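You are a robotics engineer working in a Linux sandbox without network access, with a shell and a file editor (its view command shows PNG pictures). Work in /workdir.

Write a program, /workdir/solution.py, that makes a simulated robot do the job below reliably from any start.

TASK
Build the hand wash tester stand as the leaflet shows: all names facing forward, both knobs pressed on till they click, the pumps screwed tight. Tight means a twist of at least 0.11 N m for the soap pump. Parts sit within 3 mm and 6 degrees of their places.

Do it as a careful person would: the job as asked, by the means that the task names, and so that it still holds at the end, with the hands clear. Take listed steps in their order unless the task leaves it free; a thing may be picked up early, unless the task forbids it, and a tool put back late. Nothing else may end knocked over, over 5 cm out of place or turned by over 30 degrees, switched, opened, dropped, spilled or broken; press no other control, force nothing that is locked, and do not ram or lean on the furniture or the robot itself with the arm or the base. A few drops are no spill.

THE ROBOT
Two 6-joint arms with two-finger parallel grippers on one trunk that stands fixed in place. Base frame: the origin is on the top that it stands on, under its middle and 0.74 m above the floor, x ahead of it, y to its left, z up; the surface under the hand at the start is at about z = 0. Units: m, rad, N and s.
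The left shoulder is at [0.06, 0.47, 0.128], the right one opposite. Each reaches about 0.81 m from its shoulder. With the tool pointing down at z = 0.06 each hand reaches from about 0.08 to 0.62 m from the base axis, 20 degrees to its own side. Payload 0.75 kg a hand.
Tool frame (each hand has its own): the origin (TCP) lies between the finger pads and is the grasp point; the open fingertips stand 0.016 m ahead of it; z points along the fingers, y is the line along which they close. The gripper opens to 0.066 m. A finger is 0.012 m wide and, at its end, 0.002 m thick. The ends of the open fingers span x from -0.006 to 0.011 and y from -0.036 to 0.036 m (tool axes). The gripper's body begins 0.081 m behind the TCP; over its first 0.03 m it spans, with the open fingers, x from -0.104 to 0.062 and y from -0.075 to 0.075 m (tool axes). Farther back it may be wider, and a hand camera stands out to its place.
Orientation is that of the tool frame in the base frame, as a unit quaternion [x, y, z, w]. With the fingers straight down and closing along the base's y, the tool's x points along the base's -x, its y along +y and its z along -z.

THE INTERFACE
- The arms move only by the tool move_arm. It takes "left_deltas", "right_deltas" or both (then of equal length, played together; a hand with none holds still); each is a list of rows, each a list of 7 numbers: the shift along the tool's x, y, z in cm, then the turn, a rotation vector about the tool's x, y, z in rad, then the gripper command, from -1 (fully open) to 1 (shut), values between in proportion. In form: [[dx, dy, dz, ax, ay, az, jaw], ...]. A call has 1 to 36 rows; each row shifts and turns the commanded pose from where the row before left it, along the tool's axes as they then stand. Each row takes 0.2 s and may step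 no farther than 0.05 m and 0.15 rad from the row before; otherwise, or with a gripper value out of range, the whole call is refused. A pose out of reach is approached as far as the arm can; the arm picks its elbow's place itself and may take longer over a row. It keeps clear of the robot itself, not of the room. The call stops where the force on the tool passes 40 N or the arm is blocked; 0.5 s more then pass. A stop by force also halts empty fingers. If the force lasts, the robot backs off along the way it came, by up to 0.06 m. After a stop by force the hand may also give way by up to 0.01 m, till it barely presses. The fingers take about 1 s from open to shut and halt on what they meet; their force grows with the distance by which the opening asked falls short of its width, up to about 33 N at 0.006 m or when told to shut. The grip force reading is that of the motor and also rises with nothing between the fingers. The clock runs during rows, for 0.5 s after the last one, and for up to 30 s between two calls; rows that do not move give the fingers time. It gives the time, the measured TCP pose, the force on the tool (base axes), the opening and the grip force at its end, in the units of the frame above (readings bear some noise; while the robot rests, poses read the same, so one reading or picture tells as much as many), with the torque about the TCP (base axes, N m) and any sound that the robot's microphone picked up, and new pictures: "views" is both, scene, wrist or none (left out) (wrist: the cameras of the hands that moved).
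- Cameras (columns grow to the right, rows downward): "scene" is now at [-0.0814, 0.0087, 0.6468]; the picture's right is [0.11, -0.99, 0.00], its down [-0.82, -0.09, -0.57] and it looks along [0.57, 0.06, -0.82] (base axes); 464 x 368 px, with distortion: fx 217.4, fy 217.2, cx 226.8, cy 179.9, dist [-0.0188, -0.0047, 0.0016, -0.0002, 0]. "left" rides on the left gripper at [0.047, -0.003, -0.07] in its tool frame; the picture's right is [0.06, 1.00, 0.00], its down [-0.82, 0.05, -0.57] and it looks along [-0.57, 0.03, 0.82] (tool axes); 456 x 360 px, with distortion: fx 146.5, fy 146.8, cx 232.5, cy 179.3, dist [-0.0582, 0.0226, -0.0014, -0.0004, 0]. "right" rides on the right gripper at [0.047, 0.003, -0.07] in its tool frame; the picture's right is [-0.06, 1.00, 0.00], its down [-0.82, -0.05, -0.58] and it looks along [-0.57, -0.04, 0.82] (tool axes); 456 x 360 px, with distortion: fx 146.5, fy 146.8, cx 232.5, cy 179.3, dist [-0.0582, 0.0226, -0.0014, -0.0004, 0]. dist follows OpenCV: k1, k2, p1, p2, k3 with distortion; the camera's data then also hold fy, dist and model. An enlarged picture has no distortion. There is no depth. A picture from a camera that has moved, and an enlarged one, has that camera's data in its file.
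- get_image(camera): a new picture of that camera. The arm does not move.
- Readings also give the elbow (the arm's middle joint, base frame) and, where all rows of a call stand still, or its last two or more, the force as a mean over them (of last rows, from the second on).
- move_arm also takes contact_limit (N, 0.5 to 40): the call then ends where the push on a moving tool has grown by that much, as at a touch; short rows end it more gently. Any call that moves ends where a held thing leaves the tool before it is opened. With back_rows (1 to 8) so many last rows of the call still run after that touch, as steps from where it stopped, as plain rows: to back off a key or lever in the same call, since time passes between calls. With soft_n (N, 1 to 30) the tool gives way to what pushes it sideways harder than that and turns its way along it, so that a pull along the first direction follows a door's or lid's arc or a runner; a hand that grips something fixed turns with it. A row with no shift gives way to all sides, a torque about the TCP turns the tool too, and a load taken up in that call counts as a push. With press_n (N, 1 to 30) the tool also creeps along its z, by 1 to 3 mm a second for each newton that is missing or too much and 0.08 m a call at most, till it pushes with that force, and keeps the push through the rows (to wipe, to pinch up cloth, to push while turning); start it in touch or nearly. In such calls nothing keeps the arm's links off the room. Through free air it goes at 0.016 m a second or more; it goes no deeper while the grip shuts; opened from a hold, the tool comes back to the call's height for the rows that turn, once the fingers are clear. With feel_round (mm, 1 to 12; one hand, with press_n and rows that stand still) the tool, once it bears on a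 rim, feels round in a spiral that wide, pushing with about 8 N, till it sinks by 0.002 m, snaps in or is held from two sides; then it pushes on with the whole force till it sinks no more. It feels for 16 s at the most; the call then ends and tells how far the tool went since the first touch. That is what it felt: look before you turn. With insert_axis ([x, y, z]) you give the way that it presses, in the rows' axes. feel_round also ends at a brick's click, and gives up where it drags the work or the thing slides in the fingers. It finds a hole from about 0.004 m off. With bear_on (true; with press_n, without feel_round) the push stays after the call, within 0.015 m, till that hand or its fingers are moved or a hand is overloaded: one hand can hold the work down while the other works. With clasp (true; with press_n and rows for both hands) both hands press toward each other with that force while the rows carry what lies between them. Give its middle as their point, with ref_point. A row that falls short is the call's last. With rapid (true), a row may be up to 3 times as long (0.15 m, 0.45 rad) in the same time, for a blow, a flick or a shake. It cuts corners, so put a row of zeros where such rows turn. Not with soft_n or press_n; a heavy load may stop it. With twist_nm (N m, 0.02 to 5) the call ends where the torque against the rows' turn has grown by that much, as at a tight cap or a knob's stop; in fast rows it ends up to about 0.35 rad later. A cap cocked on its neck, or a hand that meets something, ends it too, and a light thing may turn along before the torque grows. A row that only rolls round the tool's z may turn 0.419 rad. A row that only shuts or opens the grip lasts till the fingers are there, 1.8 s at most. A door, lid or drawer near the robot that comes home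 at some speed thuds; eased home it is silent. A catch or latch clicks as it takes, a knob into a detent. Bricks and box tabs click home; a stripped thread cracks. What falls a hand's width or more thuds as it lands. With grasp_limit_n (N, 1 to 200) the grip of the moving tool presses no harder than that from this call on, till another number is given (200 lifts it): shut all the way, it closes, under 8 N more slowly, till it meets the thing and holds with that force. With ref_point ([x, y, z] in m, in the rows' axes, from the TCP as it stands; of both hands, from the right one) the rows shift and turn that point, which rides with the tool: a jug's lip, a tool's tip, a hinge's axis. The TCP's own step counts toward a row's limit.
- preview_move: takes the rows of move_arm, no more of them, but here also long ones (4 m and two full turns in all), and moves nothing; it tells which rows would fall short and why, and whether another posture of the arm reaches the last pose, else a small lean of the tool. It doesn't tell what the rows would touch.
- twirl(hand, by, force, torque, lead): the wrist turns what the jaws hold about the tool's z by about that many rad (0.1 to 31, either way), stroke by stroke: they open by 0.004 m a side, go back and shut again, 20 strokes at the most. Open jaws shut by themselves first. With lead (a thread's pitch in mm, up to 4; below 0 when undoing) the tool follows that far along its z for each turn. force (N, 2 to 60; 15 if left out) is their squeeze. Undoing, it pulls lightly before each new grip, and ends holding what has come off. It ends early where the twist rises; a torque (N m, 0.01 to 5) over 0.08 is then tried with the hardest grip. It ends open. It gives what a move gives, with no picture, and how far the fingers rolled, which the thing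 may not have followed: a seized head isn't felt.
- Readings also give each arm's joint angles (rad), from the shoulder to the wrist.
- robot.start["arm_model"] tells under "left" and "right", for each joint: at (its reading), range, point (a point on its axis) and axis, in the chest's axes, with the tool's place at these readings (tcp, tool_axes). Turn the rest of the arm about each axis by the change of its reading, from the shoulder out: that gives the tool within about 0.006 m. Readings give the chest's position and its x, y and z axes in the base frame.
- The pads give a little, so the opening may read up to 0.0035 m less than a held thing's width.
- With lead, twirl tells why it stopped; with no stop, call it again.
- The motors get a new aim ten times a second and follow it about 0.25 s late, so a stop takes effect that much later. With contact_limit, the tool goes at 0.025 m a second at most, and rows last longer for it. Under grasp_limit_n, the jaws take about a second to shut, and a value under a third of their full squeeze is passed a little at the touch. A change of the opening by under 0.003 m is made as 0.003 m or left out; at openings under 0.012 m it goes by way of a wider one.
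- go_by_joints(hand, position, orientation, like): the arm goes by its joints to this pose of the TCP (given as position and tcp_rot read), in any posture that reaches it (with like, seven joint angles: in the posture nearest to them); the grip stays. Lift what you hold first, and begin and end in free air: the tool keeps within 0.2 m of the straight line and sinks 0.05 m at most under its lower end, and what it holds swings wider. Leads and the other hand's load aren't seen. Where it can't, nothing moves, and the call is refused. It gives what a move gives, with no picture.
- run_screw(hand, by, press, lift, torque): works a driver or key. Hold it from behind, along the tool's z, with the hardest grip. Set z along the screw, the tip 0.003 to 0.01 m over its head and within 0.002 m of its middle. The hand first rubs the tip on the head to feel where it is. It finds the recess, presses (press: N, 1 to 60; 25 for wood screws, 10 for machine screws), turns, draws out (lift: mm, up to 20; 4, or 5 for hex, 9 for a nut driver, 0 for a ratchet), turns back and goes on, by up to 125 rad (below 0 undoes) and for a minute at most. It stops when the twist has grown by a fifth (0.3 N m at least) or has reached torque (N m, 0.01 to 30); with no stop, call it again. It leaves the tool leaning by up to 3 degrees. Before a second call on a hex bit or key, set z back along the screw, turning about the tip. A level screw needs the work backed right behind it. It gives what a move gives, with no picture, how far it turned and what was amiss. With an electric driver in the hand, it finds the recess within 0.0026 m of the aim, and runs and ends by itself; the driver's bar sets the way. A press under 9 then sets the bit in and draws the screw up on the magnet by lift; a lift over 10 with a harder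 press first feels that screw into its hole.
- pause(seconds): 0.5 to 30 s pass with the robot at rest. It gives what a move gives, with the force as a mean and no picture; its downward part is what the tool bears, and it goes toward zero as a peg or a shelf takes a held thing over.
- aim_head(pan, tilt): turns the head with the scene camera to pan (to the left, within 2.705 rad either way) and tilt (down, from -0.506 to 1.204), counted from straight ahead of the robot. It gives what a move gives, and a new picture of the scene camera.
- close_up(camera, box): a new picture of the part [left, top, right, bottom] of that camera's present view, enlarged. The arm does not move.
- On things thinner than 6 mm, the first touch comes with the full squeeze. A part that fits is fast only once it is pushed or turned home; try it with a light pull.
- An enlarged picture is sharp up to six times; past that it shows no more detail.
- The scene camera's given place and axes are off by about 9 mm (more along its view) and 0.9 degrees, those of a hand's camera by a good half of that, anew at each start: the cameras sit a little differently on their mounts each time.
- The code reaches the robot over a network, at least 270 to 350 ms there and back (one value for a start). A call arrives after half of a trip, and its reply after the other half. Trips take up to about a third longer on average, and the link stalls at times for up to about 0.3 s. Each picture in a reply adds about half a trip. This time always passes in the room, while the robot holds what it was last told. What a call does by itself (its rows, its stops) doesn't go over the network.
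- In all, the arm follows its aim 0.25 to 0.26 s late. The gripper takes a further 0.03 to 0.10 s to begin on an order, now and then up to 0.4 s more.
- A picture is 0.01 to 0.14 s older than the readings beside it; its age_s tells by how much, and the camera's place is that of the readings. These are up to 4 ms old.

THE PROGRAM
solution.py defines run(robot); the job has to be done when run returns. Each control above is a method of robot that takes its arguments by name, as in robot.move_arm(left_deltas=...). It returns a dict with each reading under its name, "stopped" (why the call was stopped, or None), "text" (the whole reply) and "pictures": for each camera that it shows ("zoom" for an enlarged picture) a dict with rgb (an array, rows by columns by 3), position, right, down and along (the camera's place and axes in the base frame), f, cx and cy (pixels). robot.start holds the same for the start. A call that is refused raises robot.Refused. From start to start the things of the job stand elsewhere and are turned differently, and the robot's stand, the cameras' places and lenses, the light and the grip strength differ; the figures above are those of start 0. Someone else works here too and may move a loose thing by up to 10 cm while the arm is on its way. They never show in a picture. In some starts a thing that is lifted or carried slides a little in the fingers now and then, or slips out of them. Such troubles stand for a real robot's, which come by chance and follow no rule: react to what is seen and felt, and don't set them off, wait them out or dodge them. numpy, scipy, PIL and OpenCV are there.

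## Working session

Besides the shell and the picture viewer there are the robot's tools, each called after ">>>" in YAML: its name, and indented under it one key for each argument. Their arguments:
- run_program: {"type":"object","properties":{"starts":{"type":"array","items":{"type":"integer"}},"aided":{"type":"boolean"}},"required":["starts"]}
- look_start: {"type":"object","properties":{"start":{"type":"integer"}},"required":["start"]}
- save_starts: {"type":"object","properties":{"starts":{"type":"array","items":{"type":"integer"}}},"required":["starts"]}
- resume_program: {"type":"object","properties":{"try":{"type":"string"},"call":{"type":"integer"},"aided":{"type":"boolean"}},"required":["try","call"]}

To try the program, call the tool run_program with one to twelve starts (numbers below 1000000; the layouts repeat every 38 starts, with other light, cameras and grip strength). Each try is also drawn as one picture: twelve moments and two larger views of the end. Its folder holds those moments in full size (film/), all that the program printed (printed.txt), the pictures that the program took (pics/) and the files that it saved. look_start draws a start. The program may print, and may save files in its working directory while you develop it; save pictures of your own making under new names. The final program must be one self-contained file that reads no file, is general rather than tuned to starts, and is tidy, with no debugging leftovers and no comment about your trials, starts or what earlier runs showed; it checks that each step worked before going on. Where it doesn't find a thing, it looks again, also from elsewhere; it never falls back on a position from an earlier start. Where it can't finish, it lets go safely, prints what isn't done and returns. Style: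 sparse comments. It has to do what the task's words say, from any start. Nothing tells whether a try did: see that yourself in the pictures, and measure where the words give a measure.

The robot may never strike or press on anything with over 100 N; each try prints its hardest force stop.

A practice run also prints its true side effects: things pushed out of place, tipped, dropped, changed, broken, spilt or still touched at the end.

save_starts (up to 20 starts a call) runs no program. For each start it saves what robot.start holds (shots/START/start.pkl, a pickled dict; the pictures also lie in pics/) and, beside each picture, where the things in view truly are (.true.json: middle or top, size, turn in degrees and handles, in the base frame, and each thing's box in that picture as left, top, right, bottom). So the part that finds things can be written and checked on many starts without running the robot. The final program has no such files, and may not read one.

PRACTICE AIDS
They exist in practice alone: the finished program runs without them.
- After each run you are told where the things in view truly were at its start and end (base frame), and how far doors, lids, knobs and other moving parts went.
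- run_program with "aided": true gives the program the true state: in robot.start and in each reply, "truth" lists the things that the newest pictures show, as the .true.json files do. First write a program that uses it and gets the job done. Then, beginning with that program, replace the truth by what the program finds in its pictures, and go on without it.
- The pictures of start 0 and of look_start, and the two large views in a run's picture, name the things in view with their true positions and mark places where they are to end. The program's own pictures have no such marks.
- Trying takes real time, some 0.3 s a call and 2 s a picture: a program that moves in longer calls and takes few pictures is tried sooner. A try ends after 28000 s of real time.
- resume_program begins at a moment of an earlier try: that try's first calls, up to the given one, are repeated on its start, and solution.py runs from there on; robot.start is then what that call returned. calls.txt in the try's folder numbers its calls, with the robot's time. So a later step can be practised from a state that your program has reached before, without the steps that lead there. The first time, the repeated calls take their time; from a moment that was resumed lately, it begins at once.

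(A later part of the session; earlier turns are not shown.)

```bash
cd /workdir; tools/mk.sh drop; rm -rf /tmp/src_030; cp -r src /tmp/src_030; ls runs | tail -5; cat src/00_head.py src/10_shapes.py
```

```text
029_start48
029_start49
029_start5
029_start52
029_start8
"""Builds the hand wash tester stand: bottles, tiles, bar, knobs, pumps."""
import itertools
from contextlib import suppress
from copy import copy
from functools import cached_property, lru_cache

import cv2
import numpy as np
from scipy import ndimage
from scipy.optimize import least_squares
from scipy.spatial import ConvexHull
from scipy.spatial.transform import Rotation

MM = 0.001
DEG = np.pi / 180
X, Y, Z = np.eye(3)
norm = np.linalg.norm
inv = np.linalg.inv


class Failed(Exception):
    """A step did not work out."""


class Lost(Failed):
    def __init__(self, thing):
        super().__init__(f"the {thing.name} isn't where it was")
        thing.lose(thing.middle)


# ---------------------------------------------------------------- geometry

def turn(rotvec):
    return Rotation.from_rotvec(np.reshape(rotvec, (-1, 3))).as_matrix().reshape(np.shape(rotvec) + (3,))


def rotvec(R):
    return Rotation.from_matrix(R.reshape(-1, 3, 3)).as_rotvec().reshape(R.shape[:-1])


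def frame(R=np.eye(3), p=(0, 0, 0)):
    R, p = np.asarray(R), np.asarray(p, float)
    M = np.zeros(np.broadcast_shapes(R.shape[:-2], p.shape[:-1]) + (4, 4))
    M[..., :3, :3], M[..., :3, 3], M[..., 3, 3] = R, p, 1
    return M


def shift(p):
    return frame(p=p)


def spin(axis, angle):
    return frame(turn(np.multiply.outer(angle, axis)))


def carry(M, points):
    return np.asarray(points) @ np.swapaxes(M[..., :3, :3], -1, -2) + (
        M[..., None, :3, 3] if np.ndim(points) > 1 else M[..., :3, 3])


def nudge(M, twist, pivot):
    """M shifted by twist[:3] and turned by twist[3:] about a point, in the outer axes."""
    R = turn(twist[..., 3:])
    return frame(R, twist[..., :3] + pivot - R @ pivot) @ M


def offset(A, B, pivot):
    """The twist that nudges A to B."""
    D = B @ inv(A)
    return np.concatenate([carry(D, pivot) - pivot, rotvec(D[..., :3, :3])], -1)


def unit(v):
    return v / np.maximum(norm(v, axis=-1, keepdims=True), 1e-12)


def wrap(angle):
    return (angle + np.pi) % (2 * np.pi) - np.pi


def heading(v):
    return np.arctan2(v[..., 1], v[..., 0])


def between(a, b):
    return np.arccos(np.clip(np.sum(unit(a) * unit(b), -1), -1, 1))


def circle(n):
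    return np.arange(n) * 2 * np.pi / n


def levelled(M):
    """The nearest pose that stands flat on the table."""
    return shift(M[:3, 3] * [1, 1, 0]) @ spin(Z, np.arctan2(M[1, 0] - M[0, 1], M[0, 0] + M[1, 1]))


# ---------------------------------------------------------------- shapes of the parts

class Solid:
    """A convex body."""

    def __init__(self, corners):
        self.corners = np.asarray(corners, float)
        self.planes = np.unique(ConvexHull(self.corners).equations.round(6), axis=0)
        self.centre = self.corners.mean(0)
        self.radius = norm(self.corners - self.centre, axis=1).max()

    def gap(self, points):
        """About how far the points lie outside."""
        normals = self.planes[:, :3]
        heights = points @ normals.T + self.planes[:, 3]
        first = heights.max(1)
        second = (heights - first[:, None] * normals[heights.argmax(1)] @ normals.T).max(1)
        return np.where(first > 0, np.hypot(first, second), first)

    def hides(self, points, eye, grown=0.0):
        start = points @ self.planes[:, :3].T + self.planes[:, 3] - grown
        slope = (eye - points) @ self.planes[:, :3].T + 1e-12
        t = -start / slope
        return np.where(slope < 0, t, 0).max(1) < np.minimum(np.where(slope > 0, t, 1).min(1), 1)


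def block(low, high):
    return Solid(list(itertools.product(*zip(low, high))))


class Shape:
    """Solids and sampled edges of a thing. Sizes are given in mm."""

    def __init__(self, step):
        self.step = step
        self.solids = []
        self.points, self.along, self.face_a, self.face_b = (np.zeros((0, 3)) for _ in range(4))
        self.radius, self.hollow, self.owner = np.zeros(0), np.zeros(0, bool), np.zeros(0, int)

    def add(self, points, along, face_a, face_b, radius=0.0, hollow=False):
        n = len(points)
        self.points = np.vstack([self.points, points * MM])
        self.along = np.vstack([self.along, np.broadcast_to(along, (n, 3))])
        self.face_a = np.vstack([self.face_a, np.broadcast_to(face_a, (n, 3))])
        self.face_b = np.vstack([self.face_b, np.broadcast_to(face_b, (n, 3))])
        self.radius = np.append(self.radius, np.broadcast_to(radius * MM, n))
        self.hollow = np.append(self.hollow, np.broadcast_to(hollow, n))
        self.owner = np.append(self.owner, np.full(n, len(self.solids) - 1))

    def spread(self, length):
        n = max(3, round(length / self.step))
        return (np.arange(n) + 0.75) / (n + 0.5)

    def line(self, a, b, face_a, face_b, radius=0.0):
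        self.add(a + np.outer(self.spread(norm(b - a)), b - a), unit(b - a), face_a, face_b, radius)

    def ring(self, centre, r, up, out=1, radius=0.0):
        n = max(12, round(2 * np.pi * r / self.step))
        radial = spin(Z, circle(n))[:, :3, 0]
        self.add(centre + radial * (r - radius) - up * radius * Z, np.cross(Z, radial), up * Z, out * radial, radius, out < 0)
        return self

    def box(self, low, high, radius=0.0):
        low, high = np.array(low, float), np.array(high, float)
        self.solids.append(block(low * MM, high * MM))
        mid, half = (low + high) / 2, (high - low) / 2 - radius
        for t, a, b in ((X, Y, Z), (Y, Z, X), (Z, X, Y)):
            for i, j in itertools.product((-1, 1), repeat=2):
                corner = mid + (i * a + j * b) * half
                self.line(corner - t * half, corner + t * half, i * a, j * b, radius)
        return self

    def drum(self, r, z0, z1, r1=None, at=(0, 0), rims=(-1, 1), sides=True, radius=0.0):
        r1 = r if r1 is None else r1
        radial = spin(Z, circle(12))[:, :3, 0]
        foot, top = np.array([*at, z0], float), np.array([*at, z1], float)
        self.solids.append(Solid(np.vstack([foot + radial * r, top + radial * r1]) * MM))
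        for up in rims:
            self.ring(top if up > 0 else foot, r1 if up > 0 else r, up, radius=radius)
        s = self.spread(z1 - z0)
        for side in (-1, 1) if sides else ():
            self.add(foot + np.outer(s, top - foot), side * Z, 0 * Z, 0 * Z, r + s * (r1 - r))
        return self

    def recess(self, centre, length, width):
        half = np.array([length, width, 0]) / 2
        for t, out in ((X, Y), (X, -Y), (Y, X), (Y, -X)):
            mid = centre + out * half
            self.line(mid - t * half, mid + t * half, Z, -Z - 0.01 * out)

    def join(self, other, pose):
        R = pose[:3, :3].T
        self.add(carry(pose, other.points) / MM, other.along @ R, other.face_a @ R, other.face_b @ R,
                 other.radius / MM, other.hollow)
        self.owner[-len(other.owner):] = other.owner + len(self.solids)
        self.solids += [Solid(carry(pose, solid.corners)) for solid in other.solids]
        return self

    @property
    def corners(self):
        return np.vstack([solid.corners for solid in self.solids])

    @property
    def ridges(self):
        return self.points + self.radius[:, None] * unit(self.face_a + self.face_b)

    def seen_from(self, eye):
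        """Visible edge samples: indices, places, outward directions, and which lie on an outline."""
        sight = unit(eye - self.points)
        a, b = np.sum(sight * self.face_a, 1), np.sum(sight * self.face_b, 1)
        ridge = self.face_a + self.face_b
        flank = ~ridge.any(1)
        out = unit(np.cross(self.along, sight))
        out[np.sum(out * ridge, 1) < 0] *= -1
        outline = np.where(flank, np.abs(np.sum(sight * self.along, 1)) < 0.97, (a > 0) != (b > 0))
        crease = (a > 0.25) & (b > 0.25)
        points = self.points + self.radius[:, None] * np.where(outline[:, None], out, unit(ridge))
        shown = outline & (~self.hollow | (a > 0)) | crease
        probe = points + 0.4 * MM * np.where(outline[:, None], out, sight)
        for k, solid in enumerate(self.solids):
            rest = np.flatnonzero(shown & (self.owner != k))
            shown[rest] &= ~solid.hides(probe[rest] + sight[rest] * MM, eye, -0.1 * MM)
            outline[rest] &= ~solid.hides(probe[rest], probe[rest] - sight[rest])
        index = np.flatnonzero(shown)
        return index, points[index], out[index], outline[index]


COLOURS = ("pink", "yellow", "green", "purple")
POCKET_X = (-90, -30, 30, 90)
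POST_X = (-136, 136)
ROW_Y, SLOT_Y = 15.8, -35.1
BASE_TOP, POCKET_FLOOR, SLOT_FLOOR, BAR_Z, PIN_TOP, THREAD_TOP = 28, 8, 16, 78.5, 97, 97.7
SHOULDER, NECK_TOP, BAR_THICKNESS, REST_TOP, HOLDER_TOP = 70, 94, 7, 12, 73.5


def base_shape():
    shape = Shape(5).box((-152, -50, 0), (152, 50, BASE_TOP))
    for x in POCKET_X:
        shape.recess(np.array([x, ROW_Y, BASE_TOP - 0.5]), 43.7, 43.7)
        shape.recess(np.array([x, SLOT_Y, BASE_TOP - 0.5]), 45.7, 13.7)
    for x in POST_X:
        shape.drum(6, BASE_TOP, BAR_Z, at=(x, ROW_Y), rims=(), sides=False)
        shape.drum(3, BAR_Z, PIN_TOP, at=(x, ROW_Y), rims=(), sides=False)
    return shape


def bottle_shape():
    shape = Shape(2.5).box((-21, -21, 0), (21, 21, SHOULDER), 2.7).drum(11, SHOULDER, 90.2, rims=(1,))
    return shape.drum(11, 90.2, NECK_TOP, 9.9, rims=(1,), sides=False).ring(NECK_TOP * Z, 9, 1, -1)


def tile_shape():
    return Shape(2).box((-22, -6, 0), (22, 6, 30), 1.5)


def bar_shape():
    shape = Shape(3).box((-150, -20, 0), (150, 20, BAR_THICKNESS))
    for x in POCKET_X + POST_X:
        shape.ring(np.array([x, 0, BAR_THICKNESS]), 12.3 if x in POCKET_X else 3.5, 1, -1)
    return shape


def rest_shape():
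    shape = Shape(4).box((-53, -6, 0), (53, 6, 8))
    return shape.box((-65, -33, 0), (-53, 33, REST_TOP)).box((53, -33, 0), (65, 33, REST_TOP))


def knob_shape():
    return Shape(1.5).drum(10, 0, 15).drum(10, 15, 18, 7, rims=(1,), sides=False)


@lru_cache(None)
def pump_shape(nozzle=None):
    """A pump from its collar's lower rim, with the nozzle turned by so many rad from the front."""
    shape = Shape(1.8).drum(15, 0, 17, radius=0.8).ring(0 * Z, 12, -1, -1)
    shape.drum(4.5, 17, 29, rims=()).drum(11, 29, 41.3, radius=2.4).drum(5.5, -13, 0, rims=()).drum(2.2, -22, -13, 5.5, rims=())
    shape.join(Shape(4).drum(2, -62.5, -22, rims=()).drum(0.9, -66, -62.5, 2, rims=(-1,), sides=False), np.eye(4))
    if nozzle is not None:
        shape.join(Shape(1.5).box((-4, -26, 33.5), (4, -9, 40.5), 1.5), spin(Z, nozzle))
    return shape


def holder_shape():
    return Shape(4).box((-55.5, -55.5, 0), (55.5, 55.5, HOLDER_TOP))


def leaflet_shape():
    shape = Shape(8).join(Shape(8).box((0, -212.5, 0), (2, 212.5, 303)), spin(Y, 30.3 * DEG))
    shape.solids.append(Solid([(x, y, z) for y in (-0.2, 0.2) for x, z in ((0.01, 0), (0.15, 0.24), (0.23, 0))]))
    return shape


def finger_shape(side):
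    """A finger, from its tip's inner face. Only the edges that the hand's camera sees are sampled."""
    shape, mirror, facing = Shape(2), np.array([1, side, 1]), unit(np.array([47, 0, -80.0]))
    for a, b, out in (((9.05, -0.4, 15.9), (16.25, 15.5, -20), X + side * Y),
                      ((-1.2, -0.2, 15.9), (-15.7, 3.4, -30), -side * Y),
                      ((9.05, -0.1, 15.9), (-1.2, -0.2, 15.9), -side * Y)):
        shape.line(a * mirror, b * mirror, facing, 0.01 * out - facing)
    for sections in (((16, -1.2, 9, 0, 0.5), (-40, -19, 20.3, 4, 24.5)),
                     ((-38, -19, 20, 4, 24), (-52, -27, 30, 5, 29), (-76, -25, 25, 7, 29))):
        shape.solids.append(Solid([np.array([x, y, z]) * mirror * MM for z, x0, x1, y0, y1 in sections
                                   for x in (x0, x1) for y in (y0, y1)]))
    return shape


FINGERS = {side: finger_shape(side) for side in (-1, 1)}
```

```bash
cd /workdir; cat src/20_vision.py src/30_arm.py
```

```text
# ---------------------------------------------------------------- fitting shapes to pictures

HUES = {"wood": (31, 10), "yellow": (50, 8), "green": (141, 30), "purple": (263, 22), "pink": (340, 17)}
REVERSED = {"white": 0.6, "metal": 1}  # worth of an outline where the thing is darker than its ground


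def balanced(rgb):
    """The picture scaled so that the grey table top comes out near 1 in each channel."""
    image = rgb.astype(np.float32)
    smooth = cv2.blur(image, (5, 5))[::3, ::3].reshape(-1, 3) + 1
    level = smooth.mean(1)
    cast = smooth / level[:, None]
    grey = (level > 45) & (np.abs(cast[:, 1] - 1.02) < 0.05) & (np.abs(cast[:, 2] - cast[:, 0] - 0.15) < 0.45)
    if grey.sum() < 50:
        return image / 110
    return image / (np.median(cast[grey], 0) * np.median(level[grey])).astype(np.float32)


class View:
    """A picture with its lens, and the best known pose of its camera."""

    def __init__(self, picture):
        self.rgb = balanced(picture["rgb"])
        self.size = np.array(self.rgb.shape[1::-1])
        self.focal = np.array([picture["f"], picture.get("fy", picture["f"])])
        self.centre = np.array([picture["cx"], picture["cy"]]) - 0.5
        self.dist = np.array(picture.get("dist", np.zeros(5)), float)
        axes = np.array([picture["right"], picture["down"], picture["along"]]).T
        self.pose = self.given = frame(turn(rotvec(axes)), picture["position"])
        self.fingers = []
        self.maps = {}
        self.raw = picture  # note(

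    @cached_property
    def soft(self):
        return cv2.GaussianBlur(self.rgb, (0, 0), 1.2)

    @cached_property
    def grain(self):
        """The usual strength of an edge that is nothing but noise."""
        slope = norm(ndimage.gaussian_filter(self.rgb, (1.5, 1, 0), (0, 1, 0)), axis=2)
        return np.percentile(slope[self.soft[..., 1] >= min(0.4, self.soft[..., 1].max())], 35)

    def pixels(self, local):
        depth = np.maximum(local[..., 2], 1e-3)
        x, y = np.clip(local[..., 0] / depth, -4, 4), np.clip(local[..., 1] / depth, -4, 4)
        if self.dist.any():
            k1, k2, p1, p2, _ = self.dist
            r = x * x + y * y
            k = 1 + r * (k1 + k2 * r)
            x, y = x * k + 2 * p1 * x * y + p2 * (r + 2 * x * x), y * k + p1 * (r + 2 * y * y) + 2 * p2 * x * y
        return np.stack([x, y], -1) * self.focal + self.centre

    def project(self, points):
        return self.pixels(carry(inv(self.pose), points))

    def inside(self, uv, margin=2):
        return np.all((uv >= margin) & (uv <= self.size - 1 - margin), -1)

    def tone(self, name):
        """How much each pixel looks like the named material, from 0 to about 1."""
        if name not in self.maps:
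            smooth = cv2.GaussianBlur(self.rgb, (0, 0), 0.9)
            hue, saturation, value = cv2.split(cv2.cvtColor(smooth + 0.02, cv2.COLOR_RGB2HSV))
            if name in HUES:
                middle, width = HUES[name]
                tone = np.exp(-(((hue - middle + 180) % 360 - 180) / width) ** 4)
                tone *= np.clip(saturation / 0.2 - 0.6, 0, 1) * np.clip(value / 0.12 - 0.8, 0, 1)
                if name == "wood":
                    bright = np.percentile(value[tone > 0.5], 80) if (tone > 0.5).any() else 1
                    tone *= np.minimum(value / bright, 1.2)
            elif name == "black":
                tone = np.clip((0.7 - value) / 0.45, 0, 1.3)
            else:
                tone = smooth.min(2) * np.clip(2 - saturation / 0.2, 0, 1)
            self.maps[name] = tone.astype(np.float32)
        return self.maps[name]


def sample(image, uv):
    uv = uv.astype(np.float32)
    return cv2.remap(image, uv[..., 0], uv[..., 1], cv2.INTER_LINEAR, borderMode=cv2.BORDER_REPLICATE)


def hidden(points, eyes, screens):
    """Which lines of sight are cut by one of the (solid, pose) pairs."""
    points, eyes = np.broadcast_arrays(np.atleast_2d(points), eyes)
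    rays, cut = unit(eyes - points), np.zeros(len(points), bool)
    for solid, pose in screens:
        to_centre = carry(pose, solid.centre) - points
        near = np.sum(to_centre ** 2, 1) - np.sum(to_centre * rays, 1) ** 2 < (solid.radius + MM) ** 2
        if near.any():
            cut[near] |= solid.hides(carry(inv(pose), points[near]), carry(inv(pose), eyes[near]), MM)
    return cut


class Guess:
    """A pose that may be off by about `spread` (three shifts, three turns) along `axes`."""

    def __init__(self, pose, spread=(0,) * 6, pivot=None, axes=np.eye(3)):
        self.start = pose
        self.pivot = pose[:3, 3] if pivot is None else pivot
        self.spread = np.kron(np.eye(2), axes) * np.multiply(spread, [MM] * 3 + [DEG] * 3)
        self.u = np.zeros(6)
        self.covariance = self.spread @ self.spread.T

    def at(self, u):
        return nudge(self.start, u @ self.spread.T, self.pivot)

    @property
    def pose(self):
        return self.at(self.u)


class Sight:
    """One shape as one view shows it. `screens` are (solid, pose) pairs that may hide it."""

    def __init__(self, view, shape, tone, thing, camera=None, screens=()):
        self.view, self.shape, self.tone, self.thing = view, shape, view.tone(tone), thing
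        self.coloured, self.reversed = tone in COLOURS, REVERSED.get(tone, -1)
        self.camera = camera or Guess(view.pose)
        self.screens = list(screens)
        self.share = self.count = self.cover = 0
        self.tone_name = tone  # note(

    def pixels(self, points, thing=None, camera=None):
        thing = self.thing.pose if thing is None else thing
        camera = self.camera.pose if camera is None else camera
        return self.view.pixels(carry(inv(camera) @ thing, points))

    def varied(self, points, guess, u):
        pose = guess.at(u)
        return self.pixels(points, pose if guess is self.thing else None, pose if guess is self.camera else None)

    def shows(self, points):
        thing, camera = self.thing.pose, self.camera.pose
        screens = self.screens + [(solid, camera @ pose) for solid, pose in self.view.fingers]
        return (self.view.inside(self.pixels(points)) & (carry(inv(camera) @ thing, points)[:, 2] > 0.01)
                & ~hidden(carry(thing, points), camera[:3, 3], screens))

    def choose(self):
        """Picks the edge samples that should be visible."""
        index, points, out, outline = self.shape.seen_from(carry(inv(self.thing.pose), self.camera.pose[:3, 3]))
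        keep = self.shows(points)
        self.cover = keep.sum() / max(len(keep), 1)
        uv = self.pixels(points)
        tangent = self.pixels(points + 0.2 * MM * self.shape.along[index]) - uv
        if keep.any():  # thin out the edges that look short
            keep &= norm(tangent, axis=1) > index * 0.618 % 1 * 0.8 * np.median(norm(tangent[keep], axis=1))
        self.index, self.points, self.outline = index[keep], points[keep], outline[keep]
        self.uv, self.tangent = uv[keep], unit(tangent[keep])
        self.normal = self.tangent[:, ::-1] * [1, -1]
        outward = np.sum((self.pixels(self.points + MM * out[keep]) - self.uv) * self.normal, 1)
        self.normal[outward < 0] *= -1
        self.scale = np.abs(outward) + 1e-6
        return len(self.index) >= 6

    def contrast(self, uv, blur):
        """How well the outline, placed at uv, parts the shape's material from the rest."""
        tone = cv2.GaussianBlur(self.tone, (0, 0), blur)
        uv, step = uv[:, self.outline], self.normal[self.outline] * (blur + 1)
        rise = sample(tone, uv - step) - sample(tone, uv + step)
        if self.reversed > 0:
            step = step[:, ::-1] * [1, -1]
            rise = 2 * (np.maximum(rise, -self.reversed * rise) - np.abs(sample(tone, uv - step) - sample(tone, uv + step)))
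        return np.tanh(rise * self.view.inside(uv) / 0.3).sum(1) / max(self.outline.sum(), 1)

    def seek(self, guess, grain, draws=1200):
        """Coarse search over one guess; `grain` is the size of the shape's features in mm."""
        rng = np.random.default_rng(0)
        best, width, score = guess.u[None], 1.3, [0]
        for blur in (1, 0.7, 0.5, 0.3):
            if not self.choose() or not self.outline.any():
                return 0
            tries = best[rng.integers(len(best), size=draws)] + rng.normal(0, width, (draws, 6))
            tries[:len(best)] = best
            score = self.contrast(self.varied(self.points, guess, tries), max(0.8, blur * grain * np.median(self.scale)))
            best = tries[np.argsort(0.002 * np.sum(tries ** 2, 1) - score)[:8]]
            guess.u, width, draws = best[0], width * (0.25 if blur == 1 else 0.5), 400
        return max(score)

    def aligned(self, uv):
        """Whether the picture's edges at uv, a row for each sample, run the way that the shape's do."""
        across, along = (norm(sample(self.view.soft, uv + d[:, None]) - sample(self.view.soft, uv - d[:, None]), axis=2)
                         for d in (self.normal, self.tangent))
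        return np.clip(2.5 - 4 * along / (across + 0.01), 0, 1)

    def match(self, reach):
        """Finds the picture's edge within `reach` mm of each sample."""
        if not self.choose():
            self.found, self.weight, self.edges = self.uv, np.zeros(len(self.uv)), np.full((len(self.uv), 1), np.inf)
            return
        span = np.clip(reach * self.scale, 2.5, 30)
        steps = np.arange(-int(span.max()) - 4, int(span.max()) + 5)
        line = self.uv[:, None] + steps[:, None] * self.normal[:, None]
        side = (self.tangent * np.clip(self.scale * self.shape.step / 5, 0.5, 2)[:, None])[:, None]
        colour = sum(sample(self.view.rgb, line + k * side) for k in range(-2, 3)) / 5
        if self.coloured:
            light = colour[:, len(steps) // 2 - 4:len(steps) // 2].mean((1, 2), keepdims=True)
            colour = (colour - 0.9 * self.outline[:, None, None] * colour.mean(2, keepdims=True)) / (0.08 + 0.5 * light)
        tone = sum(sample(self.tone, line + k * side) for k in (-1.5, 0, 1.5)) / 3
        strength = norm(ndimage.gaussian_filter1d(colour, 1.0, axis=1, order=1), axis=2)
        before, here, after = strength[:, 2:-4], strength[:, 3:-3], strength[:, 4:-2]
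        inner, outer = tone[:, :-6], tone[:, 6:]
        crease = 2 * np.minimum(inner, outer) - 1 if self.coloured else inner + outer
        fitting = np.where(self.outline[:, None], (inner - outer) / 0.3, crease).clip(max(self.reversed, 0), 1)
        quality = np.minimum(here / 0.04, 1 + here) * fitting * ((here >= before) & (here > after))
        if self.reversed > 0:
            quality *= self.aligned(line[:, 3:-3]) * (here > 5 * self.view.grain)
        places = steps[3:-3] + np.clip(0.5 * (before - after) / np.minimum(before - 2 * here + after, -1e-9), -0.5, 0.5)
        best = np.arange(len(line)), np.argmax(quality * np.maximum(1 - 0.6 * (places / span[:, None]) ** 2, 0), 1)
        self.found = self.uv + places[best][:, None] * self.normal
        self.weight = np.clip(quality[best] * 1.5 - 0.1, 0, 1) * np.where(self.outline, 1, 0.3)
        self.edges = np.where(quality > np.where(self.outline, 0.14, 0.29)[:, None], places - places[best][:, None], np.inf)

    def misses(self, uv):
        return np.sum((uv - self.found) * self.normal, -1)


def fit(sights, reaches=(3, 2, 1.2, 0.8)):
    """Moves all guesses till the shapes' edges lie on those in the pictures."""
    guesses = list({id(g): g for s in sights for g in (s.thing, s.camera) if g.spread.any()}.values())
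    size = 6 * len(guesses)
    for reach in reaches:
        for sight in sights:
            sight.match(reach)
        for strictness in (1, 0.6, 0.4):
            hessian, slope = np.eye(size), np.concatenate([g.u for g in guesses])
            for sight in sights:
                miss = sight.misses(sight.pixels(sight.points))
                jacobian = np.zeros((size, len(miss)))
                for i, g in enumerate(guesses):
                    if g is sight.thing or g is sight.camera:
                        moved = sight.varied(sight.points, g, g.u + 1e-3 * np.eye(6))
                        jacobian[6 * i:6 * i + 6] = (sight.misses(moved) - miss) / 1e-3
                tolerance = np.maximum(strictness * reach * sight.scale, 0.6)
                weight = sight.weight / (1 + (miss / tolerance) ** 2) ** 2 / (1 + (0.5 * sight.scale) ** 2)
                hessian += (jacobian * weight) @ jacobian.T
                slope += jacobian @ (weight * miss)
            for g, step in zip(guesses, np.linalg.solve(hessian, slope).reshape(-1, 6)):
                g.u = g.u - step
    covariance = inv(hessian)
    for i, g in enumerate(guesses):
        g.covariance = g.spread @ covariance[6 * i:6 * i + 6, 6 * i:6 * i + 6] @ g.spread.T
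    for sight in sights:
        miss = np.abs(sight.misses(sight.pixels(sight.points))[:, None] - sight.edges).min(1)
        sight.good = miss < np.maximum(1.0, 0.6 * sight.scale)
        sight.count = np.sum(sight.good & sight.outline)
        sight.share = sight.count / max(sight.outline.sum(), 1)
        sight.score = (sight.count + sight.good.sum()) / max(sight.outline.sum() + len(miss), 1)


def fit_from_many(sight, tries=16):
    """The best of several fits: from the sight's guess as it stands, then from others within its spread."""
    rng, fits = np.random.default_rng(0), []
    for k in range(tries):
        trial = copy(sight)
        trial.thing = copy(sight.thing)
        if k:
            trial.thing.u = rng.uniform(-1, 1, 6) * min(k - 1, 1 + k / tries)
        fit([trial])
        fits.append(trial)
        if trial.score > 0.86:
            break
    return max(fits, key=lambda trial: trial.score - 0.006 * np.sum(trial.thing.u ** 2))


# ---------------------------------------------------------------- arms

UPPER, FORE, HAND = np.array([0.06, 0, 0.3]), 0.3, 0.1998
JOINT_LOW = np.array([-2.0, -1.2, 0.4, -2.9, 0.25, -2.97])
JOINT_HIGH = np.array([2.0, 1.17, 2.85, 2.9, 2.12, 2.97])
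FRICTION = np.array([6.3, 11, 8.5, 2, 2.5, 6.5]) * 1e-3
YIELD = np.array([4.5, 4, 4, 10, 9, 15]) * 1e-3
OPEN = 0.066
PADS = 0.003 * X


def beads(a, b, r0, r1, n):
    return np.column_stack([np.linspace(a, b, n), np.linspace(r0, r1, n)]) * MM


FINGER_BALLS = np.vstack([beads((x0, 1, 15), (x1, 4.5, 3), 1.5, 4, 4) for x0, x1 in ((0, -2), (8, 8))]
                         + [beads((x0, 6.5, -4), (x1, 17, -52), 5.5, 15, 6) for x0, x1 in ((-3, -15), (8, 16))])
HAND_BALLS = np.vstack([beads((x, -58, -94), (x, 58, -94), 17, 17, 8) for x in (-12, 12)]
                       + [beads((-19, y, -86), (19, y, -86), 8, 8, 3) for y in (-69, 69)]
                       + [beads((55, 0, -85), (40, 0, -88), 20, 16, 2), beads((0, 0, -120), (0, 0, -200), 40, 48, 3),
                          beads((-50, 0, -128), (-105, 0, -122), 30, 38, 3)])
UPPER_BALLS = np.vstack([beads((0, 0, 150), (0, 0, 300), 24, 24, 4), beads((60, 0, 300), (60, 0, 300), 55, 55, 1)])
FORE_BALLS = beads((0, 0, 60), (0, 0, 250), 38, 42, 4)


def place_balls(M, balls):
    centres = carry(M, balls[:, :3])
    return np.concatenate([centres, np.broadcast_to(balls[:, 3:], centres.shape[:-1] + (1,))], -1)


def hand_balls(opening):
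    finger = FINGER_BALLS + [0, opening / 2, 0, 0]
    return np.vstack([finger, finger * [1, -1, 1, 1], HAND_BALLS])


class Link:
    """The connection to the robot, with its latest readings."""

    def __init__(self, robot):
        self.robot, self.state, self.clicks = robot, robot.start, 0

    def call(self, name, **arguments):
        try:
            reply = getattr(self.robot, name)(**arguments)
        except self.robot.Refused as refusal:
            raise Failed(f"{name} was refused: {refusal}")
        if "left_position" in reply:
            self.state = reply
        self.clicks += any("heard" in line and ("snap" in line or "click" in line) for line in reply["text"].splitlines())
        return reply


class Camera:
    def __init__(self, link, name):
        self.link, self.name = link, name
        self.wide = View(link.robot.start["pictures"][name])
        self.error = np.eye(4)

    def eye(self):
        return self.wide.given @ self.error

    def locate(self, view):
        view.pose = view.given @ self.error
        return view

    def shoot(self, points=None, margin=8):
        """A picture, enlarged so that it just holds the given points."""
        if points is None:
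            return self.locate(View(self.link.call("get_image", camera=self.name)["pictures"][self.name]))
        size = self.wide.size
        local = carry(inv(self.eye()), points)
        uv = np.clip(local[:, :2] / np.maximum(local[:, 2:], 0.005) * self.wide.focal + self.wide.centre, 0, size)
        low, high = uv.min(0) - margin, uv.max(0) + margin
        half = size * np.clip(max((high - low) / size), 1 / 6, 0.98) / 2
        middle = np.clip((low + high) / 2, half, size - half)
        box = np.round([*(middle - half), *(middle + half)]).astype(int).tolist()
        return self.locate(View(self.link.call("close_up", camera=self.name, box=box)["pictures"]["zoom"]))


class Arm(Camera):
    """One arm and its camera. Joint angles and poses are the true ones, as far as calibration knows them."""

    def __init__(self, link, name):
        super().__init__(link, name)
        self.side = 1 if name == "left" else -1
        self.shoulder = np.array([0.06, 0.47 * self.side, 0.128])
        self.zero = np.zeros(6)
        self.mount = self.nominal_mount = inv(self.read_pose()) @ self.wide.given
        self.aim = None
        self.jaw = OPEN
        self.bias = np.zeros(6)
        self.held = self.grasp = self.origin = None

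    def reading(self, key):
        return self.link.state[f"{self.name}_{key}"]

    def read_pose(self):
        return frame(Rotation.from_quat(self.reading("tcp_rot")).as_matrix(), self.reading("position"))

    @property
    def q(self):
        return self.solve(self.read_pose()) + self.zero

    @property
    def pose(self):
        return self.tool(self.q)

    @property
    def opening(self):
        return self.reading("grip_width")

    def links(self, q):
        q = np.moveaxis(q, -1, 0)
        upper = shift(self.shoulder) @ spin(Z, q[0]) @ spin(Y, q[1])
        fore = upper @ shift(UPPER) @ spin(Y, q[2])
        return upper, fore, fore @ shift(FORE * Z) @ spin(Z, q[3]) @ spin(Y, q[4]) @ spin(Z, q[5]) @ shift(HAND * Z)

    def tool(self, q):
        return self.links(q)[2]

    def solve(self, M):
        wrist = M[..., :3, 3] - HAND * M[..., :3, 2] - self.shoulder
        a, crank, d = norm(UPPER), np.arctan2(UPPER[0], UPPER[2]), norm(wrist, axis=-1)
        lean = between(wrist, Z) - np.arccos(np.clip((a * a + d * d - FORE ** 2) / (2 * a * d), -1, 1))
        bend = np.pi - np.arccos(np.clip((a * a + FORE ** 2 - d * d) / (2 * a * FORE), -1, 1))
        N = spin(Y, -lean - bend) @ spin(Z, -heading(wrist)) @ M
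        return np.stack([heading(wrist), lean - crank, bend + crank, np.arctan2(N[..., 1, 2], N[..., 0, 2]),
                         np.arccos(np.clip(N[..., 2, 2], -1, 1)), np.arctan2(N[..., 2, 1], -N[..., 2, 0])], -1)

    @staticmethod
    def leeway(q):
        return np.minimum(q - JOINT_LOW, JOINT_HIGH - q).min(-1)

    def balls(self, q, opening):
        upper, fore, tool = self.links(q)
        return np.concatenate([place_balls(tool, hand_balls(opening)), place_balls(upper, UPPER_BALLS),
                               place_balls(fore, FORE_BALLS)], -2)

    def sag(self, q):
        """How far the weight of the arm turns the shoulder and the elbow past their commands."""
        upper, fore, tool = self.links(q)
        masses = [(0.8, carry(upper, [0.02, 0, 0.2])), (0.73, carry(fore, 0.185 * Z)), (0.66, carry(tool, -0.1 * Z))]
        sag = np.zeros(6)
        for joint, link in ((1, upper), (2, fore)):
            moment = sum(np.cross(at - link[:3, 3], -9.81 * mass * Z) for mass, at in masses[joint - 1:])
            sag[joint] = 0.003 * moment @ link[:3, 1]
        return sag

    def eye(self):
        return self.pose @ self.mount

    def locate(self, view):
        view.q = self.solve(view.given @ inv(self.nominal_mount)) + self.zero
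        view.tool = self.tool(view.q)
        view.pose = view.tool @ self.mount
        view.fingers = [(solid, inv(self.mount) @ shift(side * self.opening / 2 * Y))
                        for side, finger in FINGERS.items() for solid in finger.solids]
        return view

    def take_over(self):
        """Commands the present pose anew, so that the commanded pose is known."""
        self.aim = self.tool(self.q - self.zero - self.sag(self.q))
        self.link.call("go_by_joints", hand=self.name, position=self.aim[:3, 3].tolist(),
                       orientation=Rotation.from_matrix(self.aim[:3, :3]).as_quat().tolist(),
                       like=self.reading("joint angles"))

    def send(self, aims, **options):
        """Plays commanded poses. A stop is a failure, unless the hand is pressing."""
        rows, last = [], self.aim
        for aim in aims:
            step = inv(last) @ aim
            n = int(max(norm(step[:3, 3]) / 0.049, norm(rotvec(step[:3, :3])) / 0.149)) + 1
            for i in range(n):
                part = rotvec(step[:3, :3]) / n
                move = turn(-i * part) @ step[:3, 3] / n
                last = last @ frame(turn(part), move)
                rows.append(([*np.round([*move * 100, *part], 7).tolist(), float(1 - 2 * self.jaw / OPEN)], last))
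        for first in range(0, len(rows), 36):
            chunk = rows[first:first + 36]
            reply = self.link.call("move_arm", **{f"{self.name}_deltas": [row for row, _ in chunk]}, **options)
            self.aim = chunk[-1][1]
            if reply["stopped"]:
                self.aim = self.read_pose()
                if "press_n" not in options:
                    raise Failed(reply["stopped"])
                break
        return reply

    def command(self, q):
        return q - self.zero - self.sag(q) + self.bias

    def follow(self, path, dwell=1, **options):
        """Moves through joint angles, leading each joint by its sag and its friction."""
        last, aims, way = self.q, [], np.zeros(6)
        for q in path:
            way = np.clip(way + (q - last) / 0.002, -1, 1)
            aims.append(self.tool(self.command(q) + way * FRICTION))
            last = q
        return self.send(aims + aims[-1:] * dwell + [self.tool(self.command(last))], **options)

    def straight(self, start, goal, step):
        """Joint angles along a straight way of the tool."""
        twist = offset(start, goal, start[:3, 3])
        n = int(max(norm(twist[:3]) / step, norm(twist[3:]) / 0.1)) + 1
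        path = self.solve(nudge(start, np.outer(np.arange(1, n + 1) / n, twist), start[:3, 3]))
        jump = np.abs(np.diff(np.vstack([self.solve(start), path]), axis=0)).max()
        if self.leeway(path).min() < min(self.leeway(self.solve(start)), 0) - 0.06 or jump > 1:
            raise Failed(f"the {self.name} hand can't go straight there")
        return path

    def glide(self, *goals, step=0.012, start=None, **options):
        stops = [self.pose if start is None else start, *goals]
        return self.follow(np.vstack([self.straight(a, b, step) for a, b in zip(stops, goals)]), **options)

    def learn(self, goal):
        """Takes up what the last free move missed its goal by."""
        self.bias = np.clip(self.bias + 0.8 * (self.solve(goal) - self.q), -0.025, 0.025)

    def press(self, force, angles=(0, 0, 0), axis=Z, **options):
        """Pushes straight down while the tool turns through the angles, then lets the push go."""
        reply = self.send(self.aim @ spin(axis, angles), press_n=force, insert_axis=(-self.pose[2, :3]).tolist(), **options)
        self.take_over()
        return reply

    def lean(self, force):
        """Brings the force on the resting tool to this vector, by leading each joint as far as it will yield."""
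        jacobian = (self.tool(self.q + 1e-4 * np.eye(6))[:, :3, 3] - self.pose[:3, 3]) / 1e-4
        lead = YIELD * (jacobian @ (self.reading("contact_force") - force))
        self.send(self.tool(self.solve(self.aim) + np.outer([0.25, 0.5, 0.75, 1], lead)))

    def grip(self, opening, **options):
        self.jaw = np.clip(opening, 0, OPEN)
        return self.send([self.aim] * 3, **options)
```

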